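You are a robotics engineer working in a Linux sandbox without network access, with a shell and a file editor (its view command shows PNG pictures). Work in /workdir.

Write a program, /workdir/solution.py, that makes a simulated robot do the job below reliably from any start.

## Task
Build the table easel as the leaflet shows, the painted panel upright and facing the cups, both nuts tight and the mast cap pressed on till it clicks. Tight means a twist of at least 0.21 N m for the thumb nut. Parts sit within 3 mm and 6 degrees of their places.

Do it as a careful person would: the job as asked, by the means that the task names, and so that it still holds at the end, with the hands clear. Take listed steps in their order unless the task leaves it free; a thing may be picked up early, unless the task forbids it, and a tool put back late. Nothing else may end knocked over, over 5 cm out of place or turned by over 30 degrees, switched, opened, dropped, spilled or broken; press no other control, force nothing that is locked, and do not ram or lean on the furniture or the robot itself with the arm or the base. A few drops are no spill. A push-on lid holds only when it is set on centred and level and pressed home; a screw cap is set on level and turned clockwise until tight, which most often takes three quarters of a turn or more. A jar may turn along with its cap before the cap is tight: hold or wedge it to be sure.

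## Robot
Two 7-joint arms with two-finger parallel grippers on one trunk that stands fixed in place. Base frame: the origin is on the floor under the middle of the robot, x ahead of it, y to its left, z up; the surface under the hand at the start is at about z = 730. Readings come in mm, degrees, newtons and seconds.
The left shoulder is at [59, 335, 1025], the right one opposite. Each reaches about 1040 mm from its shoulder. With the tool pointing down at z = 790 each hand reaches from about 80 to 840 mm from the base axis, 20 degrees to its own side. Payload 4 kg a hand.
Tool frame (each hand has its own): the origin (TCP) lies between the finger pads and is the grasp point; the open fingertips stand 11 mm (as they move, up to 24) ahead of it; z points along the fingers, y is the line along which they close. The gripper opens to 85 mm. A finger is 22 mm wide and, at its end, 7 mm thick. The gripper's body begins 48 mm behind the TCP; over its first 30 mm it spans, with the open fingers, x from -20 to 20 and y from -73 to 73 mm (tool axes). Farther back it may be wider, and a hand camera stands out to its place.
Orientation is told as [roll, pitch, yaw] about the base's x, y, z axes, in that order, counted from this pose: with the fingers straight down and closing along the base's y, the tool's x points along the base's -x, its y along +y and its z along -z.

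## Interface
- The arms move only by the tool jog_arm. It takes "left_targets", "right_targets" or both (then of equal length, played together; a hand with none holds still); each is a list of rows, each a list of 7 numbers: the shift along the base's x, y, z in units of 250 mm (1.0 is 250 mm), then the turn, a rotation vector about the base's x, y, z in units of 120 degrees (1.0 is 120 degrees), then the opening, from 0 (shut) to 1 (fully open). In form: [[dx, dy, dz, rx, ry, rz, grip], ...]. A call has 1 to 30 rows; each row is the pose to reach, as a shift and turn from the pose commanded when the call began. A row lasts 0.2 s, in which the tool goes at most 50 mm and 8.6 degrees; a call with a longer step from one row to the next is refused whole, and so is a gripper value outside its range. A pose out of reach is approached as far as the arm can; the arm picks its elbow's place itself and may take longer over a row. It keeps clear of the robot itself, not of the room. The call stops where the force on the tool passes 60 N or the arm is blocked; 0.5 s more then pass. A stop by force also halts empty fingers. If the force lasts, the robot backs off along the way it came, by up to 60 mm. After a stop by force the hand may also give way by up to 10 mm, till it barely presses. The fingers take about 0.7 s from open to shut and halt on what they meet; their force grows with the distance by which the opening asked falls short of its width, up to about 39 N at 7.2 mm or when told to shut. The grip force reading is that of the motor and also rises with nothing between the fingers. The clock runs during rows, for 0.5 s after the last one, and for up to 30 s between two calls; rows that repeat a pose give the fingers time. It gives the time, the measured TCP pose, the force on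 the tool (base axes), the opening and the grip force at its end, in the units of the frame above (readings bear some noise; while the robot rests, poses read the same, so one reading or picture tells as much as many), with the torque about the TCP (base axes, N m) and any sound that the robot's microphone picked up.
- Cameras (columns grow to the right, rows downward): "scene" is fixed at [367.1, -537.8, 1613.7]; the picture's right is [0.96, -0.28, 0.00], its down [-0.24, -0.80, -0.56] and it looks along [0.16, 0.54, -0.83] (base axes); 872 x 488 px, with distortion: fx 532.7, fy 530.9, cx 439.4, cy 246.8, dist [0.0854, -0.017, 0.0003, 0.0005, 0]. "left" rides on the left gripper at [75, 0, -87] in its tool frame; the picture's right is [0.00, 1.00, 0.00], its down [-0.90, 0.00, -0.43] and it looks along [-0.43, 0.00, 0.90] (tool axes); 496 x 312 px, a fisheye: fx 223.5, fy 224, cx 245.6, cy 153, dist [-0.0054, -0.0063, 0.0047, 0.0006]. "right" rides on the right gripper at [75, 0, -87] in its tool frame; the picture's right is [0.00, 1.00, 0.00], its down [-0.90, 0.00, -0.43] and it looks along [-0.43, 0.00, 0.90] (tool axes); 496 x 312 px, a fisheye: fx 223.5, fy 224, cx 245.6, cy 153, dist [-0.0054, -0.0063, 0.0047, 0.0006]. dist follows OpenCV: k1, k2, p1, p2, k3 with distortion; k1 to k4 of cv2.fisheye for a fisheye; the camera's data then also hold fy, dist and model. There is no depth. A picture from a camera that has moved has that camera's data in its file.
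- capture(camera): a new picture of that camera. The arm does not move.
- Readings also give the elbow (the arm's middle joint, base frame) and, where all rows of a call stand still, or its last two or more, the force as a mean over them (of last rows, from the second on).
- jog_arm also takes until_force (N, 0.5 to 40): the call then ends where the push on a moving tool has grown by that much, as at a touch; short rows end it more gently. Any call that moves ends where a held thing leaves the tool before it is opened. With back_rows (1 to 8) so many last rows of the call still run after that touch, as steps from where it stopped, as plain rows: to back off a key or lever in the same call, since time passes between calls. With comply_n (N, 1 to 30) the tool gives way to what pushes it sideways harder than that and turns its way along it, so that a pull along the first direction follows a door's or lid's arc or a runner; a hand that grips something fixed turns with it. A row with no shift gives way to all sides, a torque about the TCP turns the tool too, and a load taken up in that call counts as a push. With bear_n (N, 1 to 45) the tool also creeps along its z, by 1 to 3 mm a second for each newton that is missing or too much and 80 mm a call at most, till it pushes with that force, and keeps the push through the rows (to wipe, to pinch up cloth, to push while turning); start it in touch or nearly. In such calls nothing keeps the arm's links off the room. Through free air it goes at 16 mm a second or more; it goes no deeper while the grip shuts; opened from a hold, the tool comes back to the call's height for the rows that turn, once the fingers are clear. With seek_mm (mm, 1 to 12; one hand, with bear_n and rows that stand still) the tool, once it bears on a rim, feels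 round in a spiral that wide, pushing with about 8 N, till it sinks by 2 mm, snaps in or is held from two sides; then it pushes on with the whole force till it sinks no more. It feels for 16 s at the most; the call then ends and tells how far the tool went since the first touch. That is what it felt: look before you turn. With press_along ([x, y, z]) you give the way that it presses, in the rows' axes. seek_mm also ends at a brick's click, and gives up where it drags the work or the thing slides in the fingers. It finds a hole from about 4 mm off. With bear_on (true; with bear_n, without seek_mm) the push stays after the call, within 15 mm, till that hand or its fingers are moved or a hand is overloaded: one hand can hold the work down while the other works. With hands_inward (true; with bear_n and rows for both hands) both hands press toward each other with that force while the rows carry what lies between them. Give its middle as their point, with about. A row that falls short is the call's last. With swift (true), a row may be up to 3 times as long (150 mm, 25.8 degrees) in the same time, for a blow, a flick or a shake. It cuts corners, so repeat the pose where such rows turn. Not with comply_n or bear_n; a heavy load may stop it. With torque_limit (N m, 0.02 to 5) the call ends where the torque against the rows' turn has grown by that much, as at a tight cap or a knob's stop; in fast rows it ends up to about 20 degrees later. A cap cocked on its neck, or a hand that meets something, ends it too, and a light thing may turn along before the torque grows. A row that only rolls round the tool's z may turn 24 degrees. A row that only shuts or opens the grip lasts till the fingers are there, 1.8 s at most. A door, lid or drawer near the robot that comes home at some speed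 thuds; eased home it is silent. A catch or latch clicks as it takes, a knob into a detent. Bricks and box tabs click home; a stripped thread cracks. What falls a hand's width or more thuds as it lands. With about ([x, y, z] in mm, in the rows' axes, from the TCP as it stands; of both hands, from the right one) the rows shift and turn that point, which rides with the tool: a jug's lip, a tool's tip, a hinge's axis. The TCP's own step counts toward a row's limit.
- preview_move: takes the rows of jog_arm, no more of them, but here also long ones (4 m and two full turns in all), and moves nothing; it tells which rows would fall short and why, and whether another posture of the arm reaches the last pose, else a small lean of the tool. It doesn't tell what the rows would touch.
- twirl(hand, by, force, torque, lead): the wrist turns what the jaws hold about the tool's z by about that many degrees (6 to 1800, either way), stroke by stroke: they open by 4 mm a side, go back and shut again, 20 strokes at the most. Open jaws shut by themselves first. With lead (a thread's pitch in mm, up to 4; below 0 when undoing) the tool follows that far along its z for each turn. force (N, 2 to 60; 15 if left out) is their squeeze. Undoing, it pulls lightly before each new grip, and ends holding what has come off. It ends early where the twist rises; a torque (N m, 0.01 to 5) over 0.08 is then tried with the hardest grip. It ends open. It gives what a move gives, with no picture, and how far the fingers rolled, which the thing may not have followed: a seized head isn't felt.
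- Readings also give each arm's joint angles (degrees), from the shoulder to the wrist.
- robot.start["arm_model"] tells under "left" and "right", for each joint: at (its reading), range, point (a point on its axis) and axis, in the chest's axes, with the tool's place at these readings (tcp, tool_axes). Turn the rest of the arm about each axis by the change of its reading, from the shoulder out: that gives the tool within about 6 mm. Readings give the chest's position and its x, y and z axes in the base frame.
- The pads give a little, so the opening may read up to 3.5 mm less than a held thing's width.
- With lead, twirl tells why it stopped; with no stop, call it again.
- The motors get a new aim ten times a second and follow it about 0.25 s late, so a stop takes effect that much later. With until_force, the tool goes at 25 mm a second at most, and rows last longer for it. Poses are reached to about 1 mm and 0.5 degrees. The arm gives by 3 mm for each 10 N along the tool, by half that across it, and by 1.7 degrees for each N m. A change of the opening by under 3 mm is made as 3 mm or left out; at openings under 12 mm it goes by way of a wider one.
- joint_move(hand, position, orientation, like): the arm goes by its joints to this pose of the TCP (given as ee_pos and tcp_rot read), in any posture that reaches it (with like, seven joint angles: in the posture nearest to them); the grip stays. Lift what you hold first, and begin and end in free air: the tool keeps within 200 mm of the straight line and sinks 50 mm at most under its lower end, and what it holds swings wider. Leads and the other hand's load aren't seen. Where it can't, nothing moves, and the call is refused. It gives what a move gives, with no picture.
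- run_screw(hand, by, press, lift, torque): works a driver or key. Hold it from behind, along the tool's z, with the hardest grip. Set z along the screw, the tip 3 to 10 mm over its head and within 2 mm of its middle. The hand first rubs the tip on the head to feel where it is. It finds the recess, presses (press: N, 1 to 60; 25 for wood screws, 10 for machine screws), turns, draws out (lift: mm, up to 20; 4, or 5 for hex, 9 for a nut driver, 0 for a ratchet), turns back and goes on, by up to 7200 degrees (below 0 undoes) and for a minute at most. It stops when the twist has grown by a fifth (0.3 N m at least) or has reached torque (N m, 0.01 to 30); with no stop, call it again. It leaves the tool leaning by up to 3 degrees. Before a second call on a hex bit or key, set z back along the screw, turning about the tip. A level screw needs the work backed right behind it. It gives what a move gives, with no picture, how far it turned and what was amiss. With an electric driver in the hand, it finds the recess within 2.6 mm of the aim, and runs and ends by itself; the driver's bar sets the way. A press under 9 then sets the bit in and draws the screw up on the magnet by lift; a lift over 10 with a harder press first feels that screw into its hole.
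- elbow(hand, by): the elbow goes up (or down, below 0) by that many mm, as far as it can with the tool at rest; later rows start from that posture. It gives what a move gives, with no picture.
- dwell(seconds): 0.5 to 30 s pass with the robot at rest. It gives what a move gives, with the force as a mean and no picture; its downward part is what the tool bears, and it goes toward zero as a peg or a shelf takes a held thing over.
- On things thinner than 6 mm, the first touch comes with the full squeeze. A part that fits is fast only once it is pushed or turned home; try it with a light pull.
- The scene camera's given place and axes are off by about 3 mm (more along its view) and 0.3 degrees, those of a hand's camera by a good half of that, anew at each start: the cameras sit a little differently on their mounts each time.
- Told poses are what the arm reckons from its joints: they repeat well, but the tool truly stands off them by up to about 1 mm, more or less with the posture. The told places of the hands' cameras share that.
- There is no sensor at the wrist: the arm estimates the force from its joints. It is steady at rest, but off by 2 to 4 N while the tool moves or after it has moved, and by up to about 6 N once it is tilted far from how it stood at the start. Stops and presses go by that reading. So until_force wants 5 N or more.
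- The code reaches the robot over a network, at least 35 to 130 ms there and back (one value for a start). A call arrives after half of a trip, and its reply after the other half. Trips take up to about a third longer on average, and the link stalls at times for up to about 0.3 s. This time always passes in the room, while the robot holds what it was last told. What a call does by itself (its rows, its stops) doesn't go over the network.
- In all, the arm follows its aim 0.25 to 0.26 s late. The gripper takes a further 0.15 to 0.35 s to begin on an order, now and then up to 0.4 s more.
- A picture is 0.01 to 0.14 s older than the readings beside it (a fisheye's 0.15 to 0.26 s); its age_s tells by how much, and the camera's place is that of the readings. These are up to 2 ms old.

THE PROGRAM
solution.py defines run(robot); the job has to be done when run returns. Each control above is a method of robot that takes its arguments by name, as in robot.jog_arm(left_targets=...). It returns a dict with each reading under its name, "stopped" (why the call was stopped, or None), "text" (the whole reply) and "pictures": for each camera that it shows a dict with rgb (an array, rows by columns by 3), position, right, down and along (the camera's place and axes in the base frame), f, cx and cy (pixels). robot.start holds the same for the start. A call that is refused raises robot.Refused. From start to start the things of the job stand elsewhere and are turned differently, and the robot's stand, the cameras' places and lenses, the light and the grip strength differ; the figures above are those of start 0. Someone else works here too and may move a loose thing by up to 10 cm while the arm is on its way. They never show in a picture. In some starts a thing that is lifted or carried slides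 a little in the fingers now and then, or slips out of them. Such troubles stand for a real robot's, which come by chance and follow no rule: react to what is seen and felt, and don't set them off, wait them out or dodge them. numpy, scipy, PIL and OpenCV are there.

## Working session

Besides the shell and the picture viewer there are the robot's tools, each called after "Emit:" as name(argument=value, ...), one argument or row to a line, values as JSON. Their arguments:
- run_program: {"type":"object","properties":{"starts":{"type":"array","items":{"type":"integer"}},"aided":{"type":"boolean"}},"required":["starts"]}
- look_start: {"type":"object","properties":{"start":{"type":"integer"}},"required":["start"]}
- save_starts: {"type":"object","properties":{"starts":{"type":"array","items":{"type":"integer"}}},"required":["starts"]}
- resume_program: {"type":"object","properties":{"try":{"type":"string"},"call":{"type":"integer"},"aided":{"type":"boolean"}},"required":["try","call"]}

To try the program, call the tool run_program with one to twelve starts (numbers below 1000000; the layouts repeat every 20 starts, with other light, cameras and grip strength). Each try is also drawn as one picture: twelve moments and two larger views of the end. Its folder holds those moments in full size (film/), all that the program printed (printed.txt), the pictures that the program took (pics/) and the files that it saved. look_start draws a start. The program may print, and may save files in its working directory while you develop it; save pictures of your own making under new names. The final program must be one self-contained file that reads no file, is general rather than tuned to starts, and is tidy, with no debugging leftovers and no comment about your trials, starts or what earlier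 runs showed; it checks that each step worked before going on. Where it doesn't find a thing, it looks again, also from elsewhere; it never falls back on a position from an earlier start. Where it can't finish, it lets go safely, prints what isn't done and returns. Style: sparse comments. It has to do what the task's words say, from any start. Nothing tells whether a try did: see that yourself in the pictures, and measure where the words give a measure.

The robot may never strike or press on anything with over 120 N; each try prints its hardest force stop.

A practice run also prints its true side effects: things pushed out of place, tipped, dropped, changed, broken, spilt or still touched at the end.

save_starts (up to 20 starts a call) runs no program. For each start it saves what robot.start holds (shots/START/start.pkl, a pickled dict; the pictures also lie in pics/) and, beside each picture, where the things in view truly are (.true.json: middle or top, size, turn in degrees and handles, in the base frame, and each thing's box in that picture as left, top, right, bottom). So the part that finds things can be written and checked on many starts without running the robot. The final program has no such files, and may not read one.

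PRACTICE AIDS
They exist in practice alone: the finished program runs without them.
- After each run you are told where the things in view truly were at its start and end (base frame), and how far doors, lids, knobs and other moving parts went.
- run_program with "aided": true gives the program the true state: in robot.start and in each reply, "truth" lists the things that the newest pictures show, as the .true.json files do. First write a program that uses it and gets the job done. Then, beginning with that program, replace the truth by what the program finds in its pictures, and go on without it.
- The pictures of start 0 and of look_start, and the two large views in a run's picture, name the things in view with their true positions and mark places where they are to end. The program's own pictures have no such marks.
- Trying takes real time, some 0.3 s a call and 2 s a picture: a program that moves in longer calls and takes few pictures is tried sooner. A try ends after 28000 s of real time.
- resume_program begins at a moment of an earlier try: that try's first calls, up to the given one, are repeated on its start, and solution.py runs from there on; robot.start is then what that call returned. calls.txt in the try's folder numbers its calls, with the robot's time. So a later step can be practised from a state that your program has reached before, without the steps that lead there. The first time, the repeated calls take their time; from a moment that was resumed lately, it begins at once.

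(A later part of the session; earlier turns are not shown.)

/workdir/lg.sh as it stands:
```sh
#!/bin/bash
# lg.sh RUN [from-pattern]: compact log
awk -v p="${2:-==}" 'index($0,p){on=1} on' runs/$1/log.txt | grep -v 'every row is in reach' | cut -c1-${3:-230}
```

Emit:
run_program(
  starts=[176,177,178,179,180,181,182,183,184,185,186,187],
)

```text
start 176: the program ran to its end; ended at 2063 s after 1166 calls; force stops 0; side effects: none; picture: runs/060_start176/film.png
truly, at the start (base frame, mm): easel upright middle [652.0, 290.0, 752.0], turned -90.0 degrees; thick washer middle [515.0, -85.0, 752.0], turned -90.0 degrees; white water cup middle [569.0, -315.0, 759.0], turned 162.0 degrees; easel upright middle [652.0, 346.0, 752.0], turned -90.0 degrees; thick washer middle [515.0, -135.0, 752.0], turned -90.0 degrees; white water cup middle [846.0, -65.0, 749.0], turned -87.0 degrees; dark peg middle [603.0, -75.0, 750.0], turned -90.0 degrees; dark peg middle [603.0, -127.0, 750.0], turned -90.0 degrees; dark peg middle [587.0, -179.0, 750.0], turned -90.0 degrees; grooved ledge middle [498.0, 121.0, 757.0], turned -70.0 degrees; easel cross rail middle [640.0, 410.0, 753.0], turned 0.0 degrees; short mast middle [562.0, 477.0, 749.0], turned -90.0 degrees; painted panel middle [749.0, -195.0, 817.0], turned -90.0 degrees; panel clamp middle [686.0, 492.0, 753.0], turned 83.0 degrees; thumb nut middle [500.0, -179.0, 749.0], turned 31.0 degrees; thumb nut middle [659.0, -238.0, 749.0], turned 131.0 degrees
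truly, at the end (base frame, mm): easel upright middle [689.0, 16.0, 850.0], turned -92.0 degrees; white water cup middle [608.0, 141.0, 777.0], turned 177.0 degrees; easel upright middle [688.0, 195.0, 850.0], turned -92.0 degrees; white water cup middle [610.0, 70.0, 777.0], turned -64.0 degrees; dark peg middle [694.0, 106.0, 927.0], turned -92.0 degrees; grooved ledge middle [681.0, 106.0, 818.0], turned -90.0 degrees; easel cross rail middle [688.0, 106.0, 925.0], turned -90.0 degrees; short mast middle [689.0, 106.0, 958.0], turned -90.0 degrees; painted panel middle [665.0, 106.0, 888.0], turned -90.0 degrees; panel clamp middle [676.0, 106.0, 964.0], turned -90.0 degrees; thumb nut middle [688.0, 195.0, 947.0], turned 49.0 degrees; thumb nut middle [689.0, 16.0, 947.0], turned 133.0 degrees; mast cap middle [690.0, 106.0, 1003.0], turned -162.0 degrees

start 177: the program ran to its end; ended at 955 s after 487 calls; force stops 0; side effects: none; picture: runs/060_start177/film.png
truly, at the start (base frame, mm): easel upright middle [602.0, 290.0, 752.0], turned -90.0 degrees; thick washer middle [465.0, -85.0, 752.0], turned -90.0 degrees; white water cup middle [523.0, -246.0, 759.0], turned -15.0 degrees; easel upright middle [602.0, 346.0, 752.0], turned -90.0 degrees; thick washer middle [465.0, -135.0, 752.0], turned -90.0 degrees; white water cup middle [776.0, -224.0, 747.0], turned 142.0 degrees; dark peg middle [553.0, -75.0, 750.0], turned -90.0 degrees; dark peg middle [553.0, -127.0, 750.0], turned -90.0 degrees; dark peg middle [537.0, -179.0, 750.0], turned -90.0 degrees; grooved ledge middle [475.0, 105.0, 757.0], turned -90.0 degrees; easel cross rail middle [590.0, 410.0, 753.0], turned 0.0 degrees; short mast middle [512.0,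 477.0, 749.0], turned -90.0 degrees; painted panel middle [698.0, -195.0, 817.0], turned -90.0 degrees; panel clamp middle [437.0, 533.0, 744.0], turned -96.0 degrees; thumb nut middle [454.0, -315.0, 749.0], turned -164.0 degrees; thumb nut middle [636.0, -142.0, 749.0], turned -121.0 degrees
truly, at the end (base frame, mm): easel upright middle [660.0, 15.0, 850.0], turned -92.0 degrees; thick washer middle [659.0, 15.0, 938.0], turned -80.0 degrees; white water cup middle [523.0, -246.0, 759.0], turned -15.0 degrees; easel upright middle [660.0, 195.0, 850.0], turned -92.0 degrees; thick washer middle [660.0, 195.0, 938.0], turned -84.0 degrees; white water cup middle [776.0, -224.0, 747.0], turned 142.0 degrees; dark peg middle [665.0, 105.0, 926.0], turned -90.0 degrees; grooved ledge middle [653.0, 105.0, 818.0], turned -90.0 degrees; easel cross rail middle [660.0, 105.0, 925.0], turned -90.0 degrees; short mast middle [660.0, 105.0, 958.0], turned -90.0 degrees; painted panel middle [705.0, -222.0, 761.0], turned 179.0 degrees; panel clamp middle [437.0, 533.0, 744.0], turned -96.0 degrees; thumb nut middle [660.0, 195.0, 947.0], turned -177.0 degrees; thumb nut middle [660.0, 15.0, 947.0], turned -145.0 degrees; mast cap middle [596.0, 503.0, 753.0], turned 164.0 degrees
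Not done: the panel was not found; still to fit: panel, clamp, cap, cup

start 178: the program ran to its end; ended at 1212 s after 653 calls; force stops 0; side effects: none; picture: runs/060_start178/film.png
truly, at the start (base frame, mm): easel upright middle [552.0, 290.0, 752.0], turned -90.0 degrees; thick washer middle [415.0, -85.0, 752.0], turned -90.0 degrees; white water cup middle [392.0, -306.0, 759.0], turned 121.0 degrees; easel upright middle [552.0, 346.0, 752.0], turned -90.0 degrees; thick washer middle [415.0, -135.0, 752.0], turned -90.0 degrees; white water cup middle [726.0, -149.0, 747.0], turned 36.0 degrees; dark peg middle [503.0, -75.0, 750.0], turned -90.0 degrees; dark peg middle [503.0, -127.0, 750.0], turned -90.0 degrees; dark peg middle [487.0, -179.0, 750.0], turned -90.0 degrees; grooved ledge middle [425.0, 105.0, 757.0], turned -90.0 degrees; easel cross rail middle [565.0, 407.0, 753.0], turned 9.0 degrees; short mast middle [462.0, 477.0, 749.0], turned -90.0 degrees; painted panel middle [648.0, -195.0, 817.0], turned -90.0 degrees; panel clamp middle [404.0, 375.0, 749.0], turned 76.0 degrees; thumb nut middle [366.0, -117.0, 742.0], turned -17.0 degrees; thumb nut middle [568.0, -221.0, 749.0], turned 94.0 degrees
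truly, at the end (base frame, mm): easel upright middle [610.0, 15.0, 850.0], turned -92.0 degrees; white water cup middle [530.0, 141.0, 777.0], turned 136.0 degrees; easel upright middle [610.0, 195.0, 850.0], turned -92.0 degrees; thick washer middle [609.0, 195.0, 938.0], turned -74.0 degrees; white water cup middle [531.0, 68.0, 777.0], turned 51.0 degrees; dark peg middle [616.0, 105.0, 927.0], turned -89.0 degrees; grooved ledge middle [603.0, 105.0, 818.0], turned -90.0 degrees; easel cross rail middle [610.0, 105.0, 925.0], turned -89.0 degrees; short mast middle [611.0, 105.0, 958.0], turned -89.0 degrees; painted panel middle [587.0, 105.0, 888.0], turned -90.0 degrees; panel clamp middle [599.0, 104.0, 964.0], turned -89.0 degrees; thumb nut middle [610.0, 195.0, 947.0], turned 19.0 degrees; thumb nut middle [610.0, 15.0, 947.0], turned 96.0 degrees; mast cap middle [612.0, 105.0, 1003.0], turned -11.0 degrees

start 179: the program ran to its end; ended at 1223 s after 654 calls; force stops 0; side effects: none; picture: runs/060_start179/film.png
truly, at the start (base frame, mm): easel upright middle [502.0, 340.0, 752.0], turned -90.0 degrees; thick washer middle [365.0, -35.0, 752.0], turned -90.0 degrees; white water cup middle [401.0, -260.0, 759.0], turned -88.0 degrees; easel upright middle [502.0, 396.0, 752.0], turned -90.0 degrees; thick washer middle [365.0, -85.0, 752.0], turned -90.0 degrees; white water cup middle [649.0, -12.0, 759.0], turned 177.0 degrees; dark peg middle [453.0, -25.0, 750.0], turned -90.0 degrees; dark peg middle [453.0, -77.0, 750.0], turned -90.0 degrees; dark peg middle [437.0, -129.0, 750.0], turned -90.0 degrees; grooved ledge middle [318.0, 146.0, 756.0], turned 81.0 degrees; easel cross rail middle [438.0, 458.0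, 753.0], turned 2.0 degrees; short mast middle [412.0, 527.0, 749.0], turned -90.0 degrees; painted panel middle [598.0, -145.0, 817.0], turned -90.0 degrees; panel clamp middle [630.0, 574.0, 749.0], turned -50.0 degrees; thumb nut middle [536.0, -211.0, 749.0], turned 10.0 degrees; thumb nut middle [502.0, -287.0, 744.0], turned 180.0 degrees
truly, at the end (base frame, mm): easel upright middle [560.0, 65.0, 850.0], turned -92.0 degrees; thick washer middle [560.0, 65.0, 938.0], turned -99.0 degrees; white water cup middle [480.0, 191.0, 777.0], turned -75.0 degrees; easel upright middle [560.0, 245.0, 850.0], turned -93.0 degrees; thick washer middle [560.0, 245.0, 938.0], turned -72.0 degrees; white water cup middle [480.0, 120.0, 777.0], turned -173.0 degrees; dark peg middle [565.0, 154.0, 926.0], turned -90.0 degrees; grooved ledge middle [553.0, 155.0, 818.0], turned -90.0 degrees; easel cross rail middle [560.0, 155.0, 925.0], turned -90.0 degrees; short mast middle [561.0, 155.0, 958.0], turned -90.0 degrees; painted panel middle [537.0, 156.0, 888.0], turned -90.0 degrees; panel clamp middle [548.0, 155.0, 964.0], turned -90.0 degrees; thumb nut middle [560.0, 66.0, 947.0], turned 17.0 degrees; thumb nut middle [560.0, 245.0, 947.0], turned -143.0 degrees; mast cap middle [561.0, 155.0, 1003.0], turned 95.0 degrees

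start 180: the program ran to its end; ended at 1180 s after 616 calls; force stops 0; side effects: none; picture: runs/060_start180/film.png
truly, at the start (base frame, mm): easel upright middle [602.0, 240.0, 752.0], turned -90.0 degrees; thick washer middle [465.0, -135.0, 752.0], turned -90.0 degrees; white water cup middle [576.0, -297.0, 759.0], turned 78.0 degrees; easel upright middle [602.0, 296.0, 752.0], turned -90.0 degrees; thick washer middle [465.0, -185.0, 752.0], turned -90.0 degrees; white water cup middle [789.0, -235.0, 747.0], turned -93.0 degrees; dark peg middle [553.0, -125.0, 750.0], turned -90.0 degrees; dark peg middle [553.0, -177.0, 750.0], turned -90.0 degrees; dark peg middle [537.0, -229.0, 750.0], turned -90.0 degrees; grooved ledge middle [474.0, 84.0, 757.0], turned -78.0 degrees; easel cross rail middle [590.0, 360.0, 753.0], turned 0.0 degrees; short mast middle [512.0, 427.0, 749.0], turned -90.0 degrees; painted panel middle [699.0, -245.0, 817.0], turned -90.0 degrees; panel clamp middle [618.0, 427.0, 753.0], turned -90.0 degrees; thumb nut middle [415.0, -255.0, 740.0], turned -131.0 degrees; thumb nut middle [510.0, -333.0, 749.0], turned 132.0 degrees
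truly, at the end (base frame, mm): easel upright middle [661.0, -34.0, 850.0], turned -92.0 degrees; white water cup middle [581.0, 19.0, 777.0], turned 93.0 degrees; easel upright middle [660.0, 146.0, 850.0], turned -92.0 degrees; white water cup middle [580.0, 91.0, 777.0], turned -63.0 degrees; dark peg middle [666.0, 55.0, 926.0], turned -90.0 degrees; grooved ledge middle [653.0, 56.0, 818.0], turned -90.0 degrees; easel cross rail middle [660.0, 55.0, 925.0], turned -90.0 degrees; short mast middle [660.0, 55.0, 958.0], turned -90.0 degrees; painted panel middle [637.0, 56.0, 888.0], turned -90.0 degrees; panel clamp middle [648.0, 55.0, 965.0], turned -90.0 degrees; thumb nut middle [660.0, 146.0, 947.0], turned -160.0 degrees; thumb nut middle [661.0, -34.0, 947.0], turned 137.0 degrees; mast cap middle [661.0, 55.0, 1003.0], turned -37.0 degrees

start 181: the program ran to its end; ended at 1260 s after 654 calls; force stops 0; side effects: none; picture: runs/060_start181/film.png
truly, at the start (base frame, mm): easel upright middle [552.0, 240.0, 752.0], turned -90.0 degrees; thick washer middle [415.0, -135.0, 752.0], turned -90.0 degrees; white water cup middle [559.0, -340.0, 759.0], turned 136.0 degrees; easel upright middle [552.0, 296.0, 752.0], turned -90.0 degrees; thick washer middle [415.0, -185.0, 752.0], turned -90.0 degrees; white water cup middle [651.0, -141.0, 759.0], turned 17.0 degrees; dark peg middle [503.0, -125.0, 750.0], turned -90.0 degrees; dark peg middle [503.0, -177.0, 750.0], turned -90.0 degrees; dark peg middle [487.0, -229.0, 750.0], turned -90.0 degrees; grooved ledge middle [425.0, 55.0, 757.0], turned -90.0 degrees; easel cross rail middle [540.0, 360.0, 753.0], turned 0.0 degrees; short mast middle [462.0, 427.0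, 749.0], turned -90.0 degrees; painted panel middle [648.0, -245.0, 817.0], turned -90.0 degrees; panel clamp middle [612.0, 495.0, 746.0], turned 111.0 degrees; thumb nut middle [454.0, -384.0, 742.0], turned -116.0 degrees; thumb nut middle [505.0, -270.0, 749.0], turned -13.0 degrees
truly, at the end (base frame, mm): easel upright middle [610.0, -35.0, 850.0], turned -92.0 degrees; white water cup middle [530.0, 91.0, 777.0], turned 151.0 degrees; easel upright middle [610.0, 145.0, 850.0], turned -92.0 degrees; thick washer middle [609.0, 145.0, 938.0], turned -79.0 degrees; white water cup middle [530.0, 19.0, 777.0], turned 31.0 degrees; grooved ledge middle [603.0, 55.0, 818.0], turned -90.0 degrees; easel cross rail middle [610.0, 55.0, 925.0], turned -90.0 degrees; short mast middle [610.0, 55.0, 958.0], turned -90.0 degrees; painted panel middle [587.0, 56.0, 888.0], turned -90.0 degrees; panel clamp middle [598.0, 55.0, 964.0], turned -90.0 degrees; thumb nut middle [610.0, -35.0, 947.0], turned -46.0 degrees; thumb nut middle [610.0, 145.0, 947.0], turned 167.0 degrees; mast cap middle [611.0, 55.0, 1003.0], turned -110.0 degrees

start 182: the program ran to its end; ended at 1305 s after 660 calls; force stops 0; side effects: none; picture: runs/060_start182/film.png
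truly, at the start (base frame, mm): easel upright middle [552.0, 340.0, 752.0], turned -90.0 degrees; thick washer middle [415.0, -35.0, 752.0], turned -90.0 degrees; white water cup middle [443.0, -240.0, 759.0], turned -175.0 degrees; easel upright middle [552.0, 396.0, 752.0], turned -90.0 degrees; thick washer middle [415.0, -85.0, 752.0], turned -90.0 degrees; white water cup middle [745.0, 255.0, 749.0], turned -94.0 degrees; dark peg middle [503.0, -25.0, 750.0], turned -90.0 degrees; dark peg middle [503.0, -77.0, 750.0], turned -90.0 degrees; dark peg middle [487.0, -129.0, 750.0], turned -90.0 degrees; grooved ledge middle [425.0, 155.0, 757.0], turned -90.0 degrees; easel cross rail middle [466.0, 600.0, 746.0], turned 0.0 degrees; short mast middle [462.0, 527.0, 749.0], turned -90.0 degrees; painted panel middle [648.0, -145.0, 817.0], turned -90.0 degrees; panel clamp middle [558.0, 497.0, 753.0], turned -38.0 degrees; thumb nut middle [547.0, -150.0, 749.0], turned 75.0 degrees; thumb nut middle [384.0, -209.0, 749.0], turned 111.0 degrees
truly, at the end (base frame, mm): easel upright middle [611.0, 65.0, 850.0], turned -92.0 degrees; white water cup middle [531.0, 119.0, 777.0], turned -160.0 degrees; easel upright middle [611.0, 245.0, 850.0], turned -92.0 degrees; white water cup middle [531.0, 191.0, 777.0], turned 105.0 degrees; dark peg middle [616.0, 155.0, 927.0], turned -90.0 degrees; grooved ledge middle [604.0, 155.0, 818.0], turned -90.0 degrees; easel cross rail middle [610.0, 155.0, 925.0], turned -90.0 degrees; short mast middle [610.0, 155.0, 958.0], turned -90.0 degrees; painted panel middle [587.0, 156.0, 888.0], turned -90.0 degrees; panel clamp middle [598.0, 155.0, 964.0], turned -90.0 degrees; thumb nut middle [611.0, 65.0, 947.0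], turned 79.0 degrees; thumb nut middle [611.0, 245.0, 947.0], turned 130.0 degrees; mast cap middle [611.0, 155.0, 1003.0], turned -109.0 degrees

start 183: the program ran to its end; ended at 1234 s after 645 calls; force stops 0; side effects: none; picture: runs/060_start183/film.png
truly, at the start (base frame, mm): easel upright middle [502.0, 340.0, 752.0], turned -90.0 degrees; thick washer middle [365.0, -35.0, 752.0], turned -90.0 degrees; white water cup middle [471.0, -177.0, 759.0], turned 151.0 degrees; easel upright middle [502.0, 396.0, 752.0], turned -90.0 degrees; thick washer middle [365.0, -85.0, 752.0], turned -90.0 degrees; white water cup middle [545.0, -133.0, 759.0], turned 110.0 degrees; dark peg middle [453.0, -25.0, 750.0], turned -90.0 degrees; dark peg middle [453.0, -77.0, 750.0], turned -90.0 degrees; dark peg middle [437.0, -129.0, 750.0], turned -90.0 degrees; grooved ledge middle [375.0, 155.0, 757.0], turned -90.0 degrees; easel cross rail middle [490.0, 460.0, 753.0], turned 0.0 degrees; short mast middle [412.0, 527.0, 749.0], turned -90.0 degrees; painted panel middle [598.0, -145.0, 817.0], turned -90.0 degrees; panel clamp middle [556.0, 603.0, 743.0], turned 11.0 degrees; thumb nut middle [506.0, -236.0, 749.0], turned 113.0 degrees; thumb nut middle [326.0, -106.0, 749.0], turned 88.0 degrees
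truly, at the end (base frame, mm): easel upright middle [561.0, 65.0, 850.0], turned -92.0 degrees; thick washer middle [561.0, 65.0, 938.0], turned -105.0 degrees; white water cup middle [480.0, 191.0, 777.0], turned 167.0 degrees; easel upright middle [560.0, 246.0, 850.0], turned -92.0 degrees; thick washer middle [560.0, 245.0, 938.0], turned -75.0 degrees; white water cup middle [481.0, 119.0, 777.0], turned 124.0 degrees; dark peg middle [558.0, 65.0, 800.0], turned -93.0 degrees; dark peg middle [558.0, 245.0, 800.0], turned -91.0 degrees; dark peg middle [566.0, 154.0, 927.0], turned -90.0 degrees; grooved ledge middle [553.0, 155.0, 818.0], turned -90.0 degrees; easel cross rail middle [560.0, 155.0, 925.0], turned -90.0 degrees; short mast middle [561.0, 154.0, 958.0], turned -90.0 degrees; painted panel middle [537.0, 155.0, 888.0], turned -90.0 degrees; panel clamp middle [549.0, 154.0, 964.0], turned -90.0 degrees; thumb nut middle [560.0, 246.0, 947.0], turned 134.0 degrees; thumb nut middle [561.0, 65.0, 947.0], turned 81.0 degrees

start 184: the program ran to its end; ended at 1245 s after 644 calls; force stops 0; side effects: none; picture: runs/060_start184/film.png
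truly, at the start (base frame, mm): easel upright middle [452.0, 140.0, 752.0], turned -90.0 degrees; thick washer middle [315.0, -235.0, 752.0], turned -90.0 degrees; white water cup middle [364.0, -457.0, 759.0], turned 58.0 degrees; easel upright middle [452.0, 196.0, 752.0], turned -90.0 degrees; thick washer middle [315.0, -285.0, 752.0], turned -90.0 degrees; white water cup middle [551.0, -243.0, 759.0], turned -47.0 degrees; dark peg middle [403.0, -225.0, 750.0], turned -90.0 degrees; dark peg middle [403.0, -277.0, 750.0], turned -90.0 degrees; dark peg middle [387.0, -329.0, 750.0], turned -90.0 degrees; grooved ledge middle [277.0, -17.0, 757.0], turned -83.0 degrees; easel cross rail middle [395.0, 260.0, 753.0], turned -172.0 degrees; short mast middle [362.0, 327.0, 749.0], turned -90.0 degrees; painted panel middle [548.0, -345.0, 817.0], turned -90.0 degrees; panel clamp middle [527.0, 368.0, 749.0], turned 51.0 degrees; thumb nut middle [483.0, -208.0, 749.0], turned 128.0 degrees; thumb nut middle [462.0, -418.0, 749.0], turned 12.0 degrees
truly, at the end (base frame, mm): easel upright middle [510.0, -135.0, 850.0], turned -93.0 degrees; thick washer middle [510.0, -135.0, 938.0], turned -52.0 degrees; white water cup middle [431.0, -9.0, 777.0], turned 88.0 degrees; easel upright middle [511.0, 45.0, 850.0], turned -93.0 degrees; thick washer middle [511.0, 45.0, 938.0], turned -17.0 degrees; white water cup middle [431.0, -81.0, 777.0], turned -32.0 degrees; grooved ledge middle [504.0, -45.0, 818.0], turned -90.0 degrees; easel cross rail middle [510.0, -46.0, 925.0], turned 90.0 degrees; short mast middle [511.0, -45.0, 958.0], turned -91.0 degrees; painted panel middle [488.0, -44.0, 888.0], turned -90.0 degrees; panel clamp middle [498.0, -45.0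, 964.0], turned -91.0 degrees; thumb nut middle [510.0, -135.0, 947.0], turned 119.0 degrees; thumb nut middle [511.0, 45.0, 947.0], turned 31.0 degrees; mast cap middle [511.0, -45.0, 1003.0], turned -118.0 degrees

start 185: the program ran to its end; ended at 1410 s after 711 calls; force stops 0; side effects: none; picture: runs/060_start185/film.png
truly, at the start (base frame, mm): easel upright middle [502.0, 240.0, 752.0], turned -90.0 degrees; thick washer middle [365.0, -135.0, 752.0], turned -90.0 degrees; white water cup middle [490.0, -325.0, 759.0], turned -26.0 degrees; easel upright middle [502.0, 296.0, 752.0], turned -90.0 degrees; thick washer middle [365.0, -185.0, 752.0], turned -90.0 degrees; white water cup middle [547.0, -257.0, 759.0], turned 149.0 degrees; dark peg middle [453.0, -125.0, 750.0], turned -90.0 degrees; dark peg middle [453.0, -177.0, 750.0], turned -90.0 degrees; dark peg middle [437.0, -229.0, 750.0], turned -90.0 degrees; grooved ledge middle [375.0, 55.0, 757.0], turned -90.0 degrees; easel cross rail middle [623.0, 451.0, 753.0], turned -47.0 degrees; short mast middle [412.0, 427.0, 749.0], turned -90.0 degrees; painted panel middle [598.0, -245.0, 817.0], turned -90.0 degrees; panel clamp middle [472.0, 484.0, 749.0], turned -79.0 degrees; thumb nut middle [314.0, -119.0, 740.0], turned 74.0 degrees; thumb nut middle [413.0, -353.0, 749.0], turned 153.0 degrees
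truly, at the end (base frame, mm): easel upright middle [560.0, -35.0, 850.0], turned -92.0 degrees; thick washer middle [560.0, -34.0, 938.0], turned -81.0 degrees; white water cup middle [480.0, 91.0, 777.0], turned 3.0 degrees; easel upright middle [560.0, 145.0, 850.0], turned -92.0 degrees; thick washer middle [560.0, 145.0, 938.0], turned -84.0 degrees; white water cup middle [480.0, 19.0, 777.0], turned 164.0 degrees; dark peg middle [566.0, 55.0, 927.0], turned -90.0 degrees; grooved ledge middle [553.0, 55.0, 818.0], turned -90.0 degrees; easel cross rail middle [560.0, 55.0, 925.0], turned -90.0 degrees; short mast middle [561.0, 55.0, 958.0], turned -90.0 degrees; painted panel middle [537.0, 56.0, 888.0], turned -90.0 degrees; panel clamp middle [549.0, 56.0, 964.0], turned -90.0 degrees; thumb nut middle [560.0, -35.0, 947.0], turned 131.0 degrees; thumb nut middle [560.0, 145.0, 947.0], turned 159.0 degrees; mast cap middle [562.0, 55.0, 1003.0], turned 67.0 degrees

start 186: the program ran to its end; ended at 586 s after 377 calls; force stops 0; side effects: none; picture: runs/060_start186/film.png
truly, at the start (base frame, mm): easel upright middle [502.0, 240.0, 752.0], turned -90.0 degrees; thick washer middle [365.0, -135.0, 752.0], turned -90.0 degrees; white water cup middle [459.0, -304.0, 759.0], turned -84.0 degrees; easel upright middle [502.0, 296.0, 752.0], turned -90.0 degrees; thick washer middle [365.0, -185.0, 752.0], turned -90.0 degrees; white water cup middle [551.0, -315.0, 759.0], turned -45.0 degrees; dark peg middle [453.0, -125.0, 750.0], turned -90.0 degrees; dark peg middle [453.0, -177.0, 750.0], turned -90.0 degrees; dark peg middle [437.0, -229.0, 750.0], turned -90.0 degrees; grooved ledge middle [375.0, 55.0, 757.0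], turned -90.0 degrees; easel cross rail middle [490.0, 360.0, 753.0], turned 0.0 degrees; short mast middle [412.0, 427.0, 749.0], turned -90.0 degrees; painted panel middle [598.0, -245.0, 817.0], turned -90.0 degrees; panel clamp middle [373.0, 497.0, 743.0], turned -25.0 degrees; thumb nut middle [390.0, -273.0, 749.0], turned -95.0 degrees; thumb nut middle [352.0, -227.0, 749.0], turned -13.0 degrees
truly, at the end (base frame, mm): easel upright middle [641.0, -19.0, 850.0], turned -67.0 degrees; thick washer middle [365.0, -135.0, 752.0], turned -90.0 degrees; white water cup middle [459.0, -304.0, 759.0], turned -84.0 degrees; easel upright middle [571.0, 146.0, 850.0], turned -67.0 degrees; thick washer middle [365.0, -185.0, 752.0], turned -90.0 degrees; white water cup middle [551.0, -315.0, 759.0], turned -45.0 degrees; dark peg middle [474.0, 251.0, 749.0], turned -88.0 degrees; dark peg middle [457.0, -177.0, 750.0], turned -88.0 degrees; dark peg middle [437.0, -230.0, 750.0], turned -93.0 degrees; grooved ledge middle [375.0, 55.0, 757.0], turned -90.0 degrees; easel cross rail middle [490.0, 360.0, 753.0], turned 0.0 degrees; short mast middle [412.0, 427.0, 749.0], turned -90.0 degrees; painted panel middle [597.0, -245.0, 817.0], turned -90.0 degrees; panel clamp middle [373.0, 497.0, 743.0], turned -25.0 degrees; thumb nut middle [390.0, -273.0, 749.0], turned -95.0 degrees; thumb nut middle [352.0, -227.0, 749.0], turned -13.0 degrees
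Not done: the peg could not be put in place; still to fit: peg, ledge, rail, washer, nut, mast, panel, clamp, cap, cup

start 187: the program ran to its end; ended at 1393 s after 698 calls; force stops 0; side effects: none; picture: runs/060_start187/film.png
truly, at the start (base frame, mm): easel upright middle [602.0, 290.0, 752.0], turned -90.0 degrees; thick washer middle [465.0, -85.0, 752.0], turned -90.0 degrees; white water cup middle [430.0, -291.0, 759.0], turned -87.0 degrees; easel upright middle [602.0, 346.0, 752.0], turned -90.0 degrees; thick washer middle [465.0, -135.0, 752.0], turned -90.0 degrees; white water cup middle [689.0, -304.0, 759.0], turned 99.0 degrees; dark peg middle [553.0, -75.0, 750.0], turned -90.0 degrees; dark peg middle [553.0, -127.0, 750.0], turned -90.0 degrees; dark peg middle [537.0, -179.0, 750.0], turned -90.0 degrees; grooved ledge middle [475.0, 105.0, 757.0], turned -90.0 degrees; easel cross rail middle [590.0, 410.0, 753.0], turned 0.0 degrees; short mast middle [512.0, 477.0, 749.0], turned -90.0 degrees; painted panel middle [698.0, -195.0, 817.0], turned -90.0 degrees; panel clamp middle [648.0, 507.0, 752.0], turned -145.0 degrees; thumb nut middle [539.0, -338.0, 744.0], turned 177.0 degrees; thumb nut middle [633.0, -249.0, 749.0], turned 79.0 degrees
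truly, at the end (base frame, mm): easel upright middle [660.0, 15.0, 850.0], turned -92.0 degrees; white water cup middle [580.0, 69.0, 777.0], turned -73.0 degrees; easel upright middle [660.0, 195.0, 850.0], turned -92.0 degrees; thick washer middle [660.0, 196.0, 938.0], turned -85.0 degrees; white water cup middle [580.0, 141.0, 777.0], turned 128.0 degrees; grooved ledge middle [653.0, 105.0, 818.0], turned -90.0 degrees; easel cross rail middle [660.0, 106.0, 925.0], turned -90.0 degrees; short mast middle [660.0, 105.0, 958.0], turned -90.0 degrees; painted panel middle [636.0, 106.0, 888.0], turned -90.0 degrees; panel clamp middle [648.0, 105.0, 965.0], turned -90.0 degrees; thumb nut middle [660.0, 195.0, 947.0], turned 23.0 degrees; thumb nut middle [660.0, 15.0, 947.0], turned 86.0 degrees; mast cap middle [661.0, 105.0, 1003.0], turned 21.0 degrees
```

```bash
cd /workdir; bash lg.sh 060_start177 "== ('panel'" 200 | head -14; echo; bash lg.sh 060_start186 "== ('upright', -1" 190 | head -64
```

```text
== ('panel', 0) t=842.1 cpu=93 mem=178
plan ('panel', 0) right w4 [  0. -36. 138.] c14.6 (z[ 0.1  0.5 -0.9] x[ 0.  -0.9 -0.5] s636) (z[-0.   0.5 -0.9] x[ 0.  -0.9 -0.5] s662) [18 18]
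   moved panel 52 212 458 3 [-2.5 -0.  -0.1  0.3 -1.3  0.1]
854 take #[98] panel m0.82 [-2.5 -0.  -0.1  0.3 -1.3  0.1]
   grip 4.0 4 [ 0.34 -0.3   0.36  0.02  0.08 -0.07] [ 0.34 -0.3   0.16]
   heard thud
   STOP stopped in row 14 (right hand): the held thing left the tool; the commanded pose is now the measured one []
panel
panel
panel (0.27, 0.46, 715, -225, 748, 93, False) (0.26, 0.43, 724, -245, 749, 92, False)
panel (0.4, 0.62, 705, -222, 756, 89, False)
EXC Traceback (most recent call last):
  File "solution.py", line 2427, in persist
    if action(self.examined(thing)):

== ('upright', -1) t=11.0 cpu=38 mem=174
plan ('upright', -1) left w20 [ 0.  0. 80.] c6.5 (z[-0.4 -0.  -0.9] x[-0.9  0.   0.4] s576) (z[ 0.9 -0.  -0.4] x[-0.4  0.  -0.9] s422) [34 34]
45 take #[12] upright m0.84 [ 0.5 -0.5  0.  -0.  -0.2  0. ]
   grip 19.8 20 [ 0.26 -0.4  -0.24  0.01 -0.    0.06] [ 0.26 -0.4  -0.44]
55 sight #[14] upright m0.75 base m0.82 hold [ 0.2  0.1  0.6 -0.  -0.3  0. ] site [-0.9 -0.2 -0.1  0.   0.  -0.1]
   slip? 0.57 0.71 [ 1.  -0.  -2.5 -0.   0.2 -0. ]
   moved upright 153 196 322 7 [ 1.1  0.1 -2.9 -0.  -0.1 -0. ]
57 sight #[15] upright m0.84 base m0.78 hold [ 2.1 -0.1  1.6  0.   0.2 -0. ] site [-0.4 -0.1  0.1  0.   0.  -0. ]
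   home False left 0.3 off [ 0.7  0.  -0. ] [ 1.  -1.3  1.6] [0.01 0.11 0.35]
65 done #[16] upright m0.82 [ 0.5 -0.5  0.   0.1  0.2  0.1]
== ('upright', 1) t=64.9 cpu=41 mem=174
   unwound left [-43.  19. -27.  75.   8.  87. 136.] [-43.  19. -27.  75.   9.  87. 136.] 0.8s (0.4123105625617909, 0.28284264067846715)
   unwound right [-52.  22. -43.  75.  15.  88. 131.] [-43.  20. -29.  75.  10.  88. 136.] 1.4s (0.424264068712025, 0.29999999999809657)
restage upright left w20 [ 0.  0. 80.] c6.0 (z[ 0.  0. -1.] x[-1.  0. -0.] s446) (z[ 0. -0. -1.] x[ 0. -1.  0.] s389) [34 34]
111 take #[17] upright m0.83 [ 0.4 -0.2  0.  -0.   0.1  0. ]
   grip 19.8 20 [ 0.36 -0.16 -0.1  -0.09  0.03 -0.02] [ 0.36 -0.16 -0.  ]
120 stage #[19] upright m0.83
127 inspect #[20] upright m0.75
plan ('upright', 1) left w20 [ 0.  0. 80.] c6.4 (z[ 0.  -0.8 -0.6] x[ 0.  -0.6  0.8] s412) (z[ 0.6  0.  -0.8] x[-0.8 -0.  -0.6] s364) [34 34]
130 take #[21] upright m0.85 [-0.4  1.1 -0.1  0.1 -0.   0.2]
   grip 19.8 20 [ 0.12  0.18 -0.45 -0.1   0.01  0.02] [ 0.12  0.28 -0.55]
140 sight #[23] upright m0.80 base m0.83 hold [ 0.2  0.   0.6 -0.  -0.3  0. ] site [-0.2 -0.1  0.1  0.  -0.  -0. ]
142 sight #[24] upright m0.75 base m0.80 hold [ 0.2 -0.  -0.4  0.   0.3 -0. ] site [ 0.7  0.   0.   0.  -0.  -0.2]
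   home False left 0.9 off [ 0.4  0.2 -0. ] [-1.8  0.2  2.5] [ 0.3  -0.03  0.12]
150 done #[25] upright m0.85 [ 0.8  0.1  0.  -0.   0.1 -0.1]
== ('peg', -1) t=150.1 cpu=84 mem=174
   unwound left [ -1.  18.  34.  77. -11.  88. 154.] [-43.  20. -28.  75.   9.  88. 136.] 3.7s (0.14142135623726126, 0.14142134726121763)
plan ('peg', -1) right w15.2 [  0.   0. -12.] c14.4 (z[ 0.3  0.  -1. ] x[-1.  -0.  -0.3] s360) (z[ 0.3 -0.5 -0.8] x[-1.  -0.1 -0.2] s608) [29. 29.]
161 take #[26] peg m0.57 [-0.8  1.  -0.1  0.   0.1 -0.4]
   grip 16.0 15.2 [-0.47  0.71  0.4   0.18  0.18  0.12] [-0.07 -0.39  0.3 ]
169 sight #[28] peg m0.72 upright m0.57 hold [ 0.3 -0.2  0.3  0.1  0.2  0.3] site [-1.5  1.3 -0.7 -0.4 -0.2 -0.8]
171 sight #[29] peg m0.67 upright m0.51 hold [-0.   0.  -0.  -0.  -0.1 -0.1] site [-0.3  0.1  0.3 -0.1  0.  -0.2]
175 probe #[30] peg m0.68 upright m0.16 False depth 9.2/11.0 yield 5.3 [-3.1 -0.2  1.2]
   moved base 130 226 584 10 [ 2.2 -0.5 -0.  -0.  -0.   0.9]
176 sight #[31] peg m0.62 upright m0.50 hold [-0.2  0.  -0.2  0.  -0.3  0. ] site [ 3.7 -0.6  0.1 -0.   0.   0.9]
180 probe #[32] peg m0.57 upright m0.05 False depth 9.0/11.0 yield 4.7 [-4.5 -0.1  1.5]
   moved base 146 228 584 9 [ 1.9 -0.3 -0.  -0.  -0.   0.8]
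182 sight #[33] peg m0.56 upright m0.49 hold [ 0.1 -0.   0.1 -0.   0.  -0. ] site [ 3.2 -0.4  0.   0.  -0.   1. ]
185 probe #[34] peg m0.57 upright m0.16 False depth 9.8/11.0 yield 5.6 [-3.3  0.2  1.1]
   moved base 20 227 573 5 [ 2.1 -0.5 -0.  -0.  -0.   1.2]
187 sight #[35] peg m0.69 upright m0.43 hold [ 0.3 -0.   0.3  0.   0.4  0. ] site [ 3.9 -0.7 -0.   0.  -0.   1.1]
191 probe #[36] peg m0.66 upright m0.16 False depth 10.4/11.0 yield 6.7 [-2.6  0.   1.7]
   moved base -5 230 570 4 [ 2.8 -0.9 -0.  -0.  -0.   1.4]
193 sight #[37] peg m0.68 upright m0.54 hold [ 0.1  0.   0.1 -0.   0.1 -0.1] site [ 5.  -0.8  0.  -0.1  0.   1.4]
196 probe #[38] peg m0.64 upright m0.08 False depth 10.1/11.0 yield 6.2 [-2.6 -0.8  1.6]
   moved base -4 212 576 3 [ 2.7 -0.2 -0.  -0.  -0.   1.3]
198 sight #[39] peg m0.66 upright m0.52 hold [-0.1 -0.  -0.1  0.  -0.2  0.1] site [ 4.6 -0.1 -0.  -0.1 -0.   1.2]
misfit
202 stage #[40] peg m0.64
209 inspect #[41] peg m0.68
223 review #[42, 43] base m0.78 upright m0.69 upright m0.65
plan ('peg', -1) right w15.2 [  0.   0. -12.] c14.4 (z[ 0.3  0.  -1. ] x[-1.   0.  -0.3] s351) (z[ 0.2  0.5 -0.8] x[-1.   0.  -0.2] s452) [29. 29.]
235 take #[44] peg m0.61 [-1.3  0.4 -0.2  0.   1.6 -0.1]
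   grip 15.7 15.2 [-0.23  0.11 -0.15 -0.1   0.13  0.03] [-0.23  0.21 -0.25]
   moved base 328 504 1032 50 [2.9 5.9 0.1 0.  0.  0.2]
   moved upright 33 48 99 16 [ 3.8 -2.   0.   0.6  2.1  0. ]
244 sight #[46] peg m0.63 upright m0.71 hold [ 0.1 -0.2  0.2  0.   0.4  0.1] site [5.1 4.5 1.6 0.8 2.2 0. ]
   moved upright 56 69 168 33 [ 5.  -2.8 -0.2  1.   2.7 -0.6]
246 sight #[47] peg m0.56 upright m0.58 hold [-0.1 -0.  -0.1  0.  -0.3  0.1] site [ 0.4  0.3  0.2  0.3  0.6 -0.7]
   miss [-1.19 -0.31  0.33  0.   -0.12 -0.01]
249 probe #[48] peg m0.53 upright m0.20 False depth 9.2/11.0 yield 11.8 [-1.4  0.7  3.8]
   shown base 451 1003
251 sight #[49] peg m0.53 upright m0.14 hold [-0.   0.1  0.  -0.  -0.  -0.1] site [-1.2  0.  -1.6 -0.6 -2.6  0.4]
255 probe #[50] peg m0.51 upright m0.28 False depth 9.6/11.0 yield 9.2 [-2.2 -0.5  0. ]
```

```bash
cd /workdir; grep "^== \|misfit" runs/060_start176/log.txt | cut -c1-40 | tr '\n' ';'; python - <<'E'
import cv2
a=cv2.imread('runs/060_start177/film.png'); b=cv2.imread('runs/060_start186/film.png')
cv2.imwrite('tmp/a.png',np.hstack([a[600:,:640],b[600:,:640]]))
E
```

```text
== ('upright', -1) t=116.2 cpu=46 mem=17;== ('upright', 1) t=141.9 cpu=49 mem=177;== ('peg', -1) t=176.8 cpu=53 mem=177;== ('peg', 1) t=216.1 cpu=56 mem=177;== ('ledge', 0) t=252.4 cpu=58 mem=177;== ('rail', 0) t=312.8 cpu=63 mem=177;== ('washer', -1) t=342.7 cpu=65 mem=177;== ('washer', 1) t=373.8 cpu=68 mem=177;== ('nut', -1) t=411.4 cpu=70 mem=177;== ('nut', 1) t=695.9 cpu=78 mem=177;== ('mast', 0) t=900.0 cpu=85 mem=177;== ('peg', 0) t=950.1 cpu=89 mem=177;== ('panel', 0) t=1010.8 cpu=93 mem=177;== ('clamp', 0) t=1069.3 cpu=97 mem=177;== ('cap', 0) t=1120.9 cpu=102 mem=177;misfit;misfit;misfit;misfit;== ('cup', -1) t=1954.8 cpu=162 mem=314;== ('cup', 1) t=1998.2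 cpu=165 mem=314;Traceback (most recent call last):
  File "<stdin>", line 3, in <module>
NameError: name 'np' is not defined
```

```bash
cd /workdir; bash lg.sh 060_start176 "== ('cap'" 170 | grep -v "   miss\|unwound\|slip?" | awk '/caught/{printf "%s ", $2; next} /sight/{n++; if(n%8>2||n%8==0) next} {print}' | head -50; bash lg.sh 060_start186 "255 probe" 130 | grep -v "   miss\|unwound\|slip?\|shown" | awk '/probe/{printf "y%s ", $(12); next} /moved/{next} {print}' | cut -c1-150 | head -44; python - <<'E'
import cv2, numpy as np
a=cv2.imread('runs/060_start177/film.png'); b=cv2.imread('runs/060_start186/film.png')
cv2.imwrite('tmp/b.png',np.hstack([a[600:,:640],b[600:,:640]]))
E
python nv.py 060_start186 28,29,30,31,33,35 330 50
```

```text
== ('cap', 0) t=1120.9 cpu=102 mem=177
1125 inspect #[115] cap m0.58
plan ('cap', 0) left w21 [ 0.  0. 10.] c22.8 (z[ 0.1 -0.3 -1. ] x[-0.1 -1.   0.3] s509) (z[ 0.5  0.1 -0.9] x[-0.8 -0.2 -0.5] s603) [35 35]
1134 take #[116] cap m0.43 [ 0.  -0.2  0.  -0.1  0.  -0. ]
   grip 21.7 21 [ 0.47 -0.24  0.62 -0.11  0.03  0.08] [ 0.47 -0.24  0.42]
1144 sight #[118] cap m0.56 mast m0.65 hold [-0.3  0.1 -0.3  0.   0.1 -0. ] site [-0.5 -0.6 -0.   0.1 -0.8 -0.3]
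1146 sight #[119] cap m0.56 mast m0.64 hold [ 0.  0.  0. -0. -0.  0.] site [-0.3 -0.1 -0.  -0.  -0.2 -0.1]
-4.7 -4.3 -1.1 -0.5 -0.5 -0.6 -0.4 -0.4 -0.7 -0.8 -1.0 -1.3 -0.6 -0.4 -0.9 -0.3 -0.7 -0.9 -0.7 -1.2 1248 sight #[126] cap m0.55 mast m0.66 hold [ 0. -0.  0. -0.  0.  0.] site [-1.5 -0.1 -0.1  0.1 -0.3 -0.1]
misfit
1254 stage #[127] cap m0.33
1262 inspect #[128] cap m0.67
   moved base 1135 1222 4218 21 [ 4. -0.  0. -0.  0.  0.]
1274 review #[129, 130] base m0.62 upright m0.32 upright m0.63 peg m0.00 peg m0.00 ledge m0.72 rail m0.69 washer m0.00 washer m0.00 nut m0.14 nut m0.58 mast m0.27 peg m0.
plan ('cap', 0) left w21 [0. 0. 7.] c19.0 (z[ 0.2  0.2 -1. ] x[-0.6  0.8  0. ] s509) (z[ 0.2 -0.1 -1. ] x[-0.8  0.5 -0.3] s651) [35 35]
1278 take #[131] cap m0.39 [-1.4  1.5 -0.2 -1.4  1.3  0.3]
   grip 22.4 21 [-0.24  0.5   0.63  0.13  0.34 -0.15] [-0.34  0.5  -0.07]
1288 sight #[133] cap m0.63 mast m0.69 hold [ 0.5  0.2  0.4  0.   0.  -0. ] site [ 1.1  0.4 -0.   0.1  0.1  0.1]
-4.8 -4.5 -4.8 -5.0 -4.4 -4.2 -4.7 -4.1 -4.6 -4.8 -4.0 -4.4 -4.4 -4.7 -3.6 -5.2 -4.3 1402 sight #[140] cap m0.66 mast m0.59 hold [ 0. -0.  0.  0. -0. -0.] site [-1.3  0.5 -0.1 -0.2 -0.4  0.2]
-4.4 -4.5    home True left 6.3 off [-2.5  1.4  0. ] [-0.7 -0.5 -0.9] [ 0.13 -0.2   0.13]
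   moved mast 47 55 133 15 [ 2.2 -2.1  0.1  1.7  2.2  0.6]
1421 sight #[141] cap m0.64 mast m0.63 hold [ 0.  0.  0. -0. -0.  0.] site [ 3.2 -2.9  0.   1.5  1.6  0.3]
misfit
1427 stage #[142] cap m0.71
1435 inspect #[143] cap m0.69
1446 review #[144, 145] base m0.61 upright m0.67 upright m0.55 peg m0.00 peg m0.02 ledge m0.77 rail m0.56 washer m0.09 washer m0.23 nut m0.60 nut m0.00 mast m0.65 peg m0.
plan ('cap', 0) left w21 [0. 0. 7.] c19.0 (z[ 0.3 -0.  -1. ] x[-0.8  0.6 -0.3] s440) (z[ 0.2 -0.  -1. ] x[-0.9  0.2 -0.2] s665) [35 35]
1452 take #[146] cap m0.67 [-2.8 -0.1 -0.3 -3.   1.8 -0. ]
   grip 22.0 21 [ 0.04  0.5   0.21 -0.1  -0.19  0.08] [ 0.04  0.5  -0.09]
-4.4 -4.0 -4.2 -4.0 -4.1 -3.9 -4.3 -4.2 -4.4 -4.2    home False left 5.8 off [-0.4  0.7 -0. ] [-1.2 -1.   6.2] [ 0.06 -0.57  0.19]
   home False left 5.6 off [-1.1  1.4  0. ] [-1.4 -0.2  8.5] [-0.03 -0.31  0.13]
-2.9 1.8 1555 sight #[154] cap m0.58 mast m0.46 hold [-0.1 -0.  -0.   0.   0.  -0. ] site [ 1.8 -0.1 -0.   0.1  0.4 -0.2]
2.2 1.8    home False left 6.4 off [-0.2 -1.3  0. ] [-1.9  0.8  7.3] [ 0.21 -0.54  0.2 ]
   moved mast 26 34 119 16 [ 3.  -0.7  0.1  0.6  2.6 -0.8]
1570 sight #[155] cap m0.59 mast m0.27 hold [ 0. -0.  0. -0.  0.  0.] site [ 2.6 -0.8 -0.   0.3  0.6 -0.8]
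1.8 -1.6 -2.4    moved mast 8 56 182 5 [ 0.9  0.3 -0.  -0.1  1.2  0.7]
misfit
1594 stage #[157] cap m0.49
1603 inspect #[158] cap m0.68
1617 review #[159, 160] base m0.58 upright m0.00 upright m0.56 peg m0.00 peg m0.00 ledge m0.73 rail m0.76 washer m0.00 washer m0.00 nut m0.00 nut m0.65 mast m0.65 peg m0.
plan ('cap', 0) left w21 [0. 0. 7.] c19.0 (z[ 0.2 -0.1 -1. ] x[-0.9  0.3 -0.3] s442) (z[ 0.2 -0.1 -1. ] x[-0.9  0.2 -0.3] s652) [35 35]
1621 take #[161] cap m0.80 [-2.4  0.8 -0.3  0.  -0.  -0. ]
   grip 22.0 21 [-0.04 -0.41  0.15 -0.03 -0.13 -0.02] [-0.04 -0.31 -0.05]
-4.3 -4.2 -4.3 -4.4 -4.1 -4.0 -4.2 -4.4 -4.7 -4.3 -4.3 1704 sight #[168] cap m0.71 mast m0.64 hold [ 0.1 -0.   0.1  0.  -0.  -0. ] site [ 0.6 -0.1  0.1  0.2 -0.1 -0.1]
-4.3 -4.5 -4.0 1724 sight #[169] cap m0.66 mast m0.60 hold [-0.1 -0.  -0.  -0.   0.   0. ] site [-0.4 -0.1 -0.   0.1  0.1  0.1]
-4.4 -4.4 -4.4    home False left 5.5 off [-2.8 -0.3  0. ] [-2.5 -1.   3.7] [ 0.17 -0.54  0.09]
-4.5 -4.0 misfit
1769 stage #[172] cap m0.59
1777 inspect #[173] cap m0.68
1783 review #[174, 175] base m0.66 upright m0.00 upright m0.53 peg m0.00 peg m0.00 ledge m0.69 rail m0.69 washer m0.00 washer m0.00 nut m0.00 nut m0.64 mast m0.66 peg m0.
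plan ('cap', 0) left w21 [0. 0. 7.] c19.0 (z[ 0.2 -0.2 -1. ] x[-0.9  0.3 -0.3] s438) (z[ 0.3 -0.1 -1. ] x[-0.9  0.2 -0.3] s651) [35 35]
y9.2 257 no easel #[51] base m0.21
misfit
260 stage #[52] peg m0.64
267 inspect #[53] peg m0.71
281 review #[54, 55] base m0.76 upright m0.59 upright m0.69
restage peg left w15.2 [ 0.  0. -9.] c13.1 (z[ 0.1  0.  -1. ] x[-1.  -0.  -0.1] s584) (z[-0.1 -0.  -1. ] x[-1.   0.   0.1] s453) [
300 take #[56] peg m0.46 [ 0.5 -1.5  0.   0.2  1.8 -0.6]
   grip 15.4 15.2 [ 0.24 -0.17  0.05 -0.04  0.23  0.04] [ 0.14 -0.17  0.05]
309 stage #[58] peg m0.47
316 inspect #[59] peg m0.74
plan ('peg', -1) right w15.2 [  0.   0. -12.] c14.4 (z[ 0.3  0.  -1. ] x[-1.  -0.  -0.3] s332) (z[ 0.2  0.5 -0.8] x[-1.  -0.  -0.2
322 take #[60] peg m0.52 [-0.7  0.8 -0.1 -0.   0.1  0.2]
   grip 15.7 15.2 [ 0.16  0.8   0.37  0.39 -0.22  0.36] [ 0.46 -0.3  -0.13]
331 sight #[62] peg m0.55 upright m0.65 hold [ 0.6 -0.1  0.5 -0.   0.3 -0.1] site [5.9 4.1 1.6 1.1 2.4 1.7]
332 sight #[63] peg m0.54 upright m0.57 hold [ 0.   0.  -0.  -0.  -0.1 -0. ] site [ 0.2  0.4  0.1 -0.4  0.6 -0.6]
y10.1 338 sight #[65] peg m0.56 upright m0.30 hold [ 0.1 -0.   0.1 -0.   0.1 -0. ] site [-1.6  1.2 -1.6 -0.3 -2.7 -0.8]
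y8.5 344 sight #[67] peg m0.55 upright m0.14 hold [-0.  -0.1 -0.1  0.  -0.2  0.1] site [ 0.7  1.4  0.2  0.   0.  -0.6]
y7.6 349 sight #[69] peg m0.45 upright m0.41 hold [ 0.4  0.1  0.3 -0.   0.2 -0. ] site [11.8 -3.5  0.9  1.8  2.1  5.4]
y10.5 355 sight #[71] peg m0.49 upright m0.22 hold [ 0.  -0.1 -0.   0.  -0.1 -0. ] site [-1.5  3.1 -1.2 -1.8 -2.2 -2.2]
y7.9 360 no easel #[73] base m0.19
misfit
364 stage #[74] peg m0.57
371 inspect #[75] peg m0.68
385 review #[76, 77] base m0.62 upright m0.55 upright m0.64
plan ('peg', -1) right w15.2 [  0.   0. -12.] c14.4 (z[ 0.1  0.  -1. ] x[-1.  -0.  -0.1] s374) (z[ 0.1  0.5 -0.8] x[-1.  -0.1 -0.2
397 take #[78] peg m0.59 [-0.  -0.3  0.   0.   0.   0.2]
   grip 15.7 15.2 [ 0.29  0.36 -0.12  0.1   0.13  0.17] [ 0.19  0.36 -0.32]
405 sight #[80] peg m0.70 upright m0.23 hold [ 0.1 -0.1  0.1  0.   0.1 -0. ] site [-0.3 -1.2 -0.5 -0.1  0.1  0.5]
407 sight #[81] peg m0.65 upright m0.24 hold [-0.  -0.  -0.   0.  -0.1  0.1] site [-0.1 -0.4  0.2 -0.1 -0.1  0.3]
y7.7 412 no easel #[83] base m0.17
misfit
416 stage #[84] peg m0.68
424 inspect #[85] peg m0.73
438 review #[86, 87] base m0.75 upright m0.63 upright m0.66
plan ('peg', -1) right w15.2 [  0.   0. -12.] c14.4 (z[ 0.2  0.  -1. ] x[-1.  -0.  -0.2] s339) (z[ 0.1  0.5 -0.8] x[-1.  -0.2 -0.2
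451 take #[88] peg m0.59 [-1.4  0.3 -0.2  0.   1.2  0.3]
   grip 15.7 15.2 [ 0.64 -0.31  0.    0.19 -0.04  0.13] [ 0.64 -0.31 -0.1 ]
458 sight #[90] peg m0.58 upright m0.41 hold [ 0.3 -0.1  0.2  0.  -0.   0.1] site [ 3.9  4.   0.4  0.5  0.5 -0.1]
460 sight #[91] peg m0.61 upright m0.57 hold [ 0.1 -0.   0.1 -0.   0.1 -0.2] site [ 3.4  1.8  2.3 -0.1  2.9 -0.5]
y4.9 467 no easel #[93] base m0.19
misfit
470 stage #[94] peg m0.60
477 inspect #[95] peg m0.69
491 review #[96, 97] base m0.75 upright m0.51 upright m0.69
```

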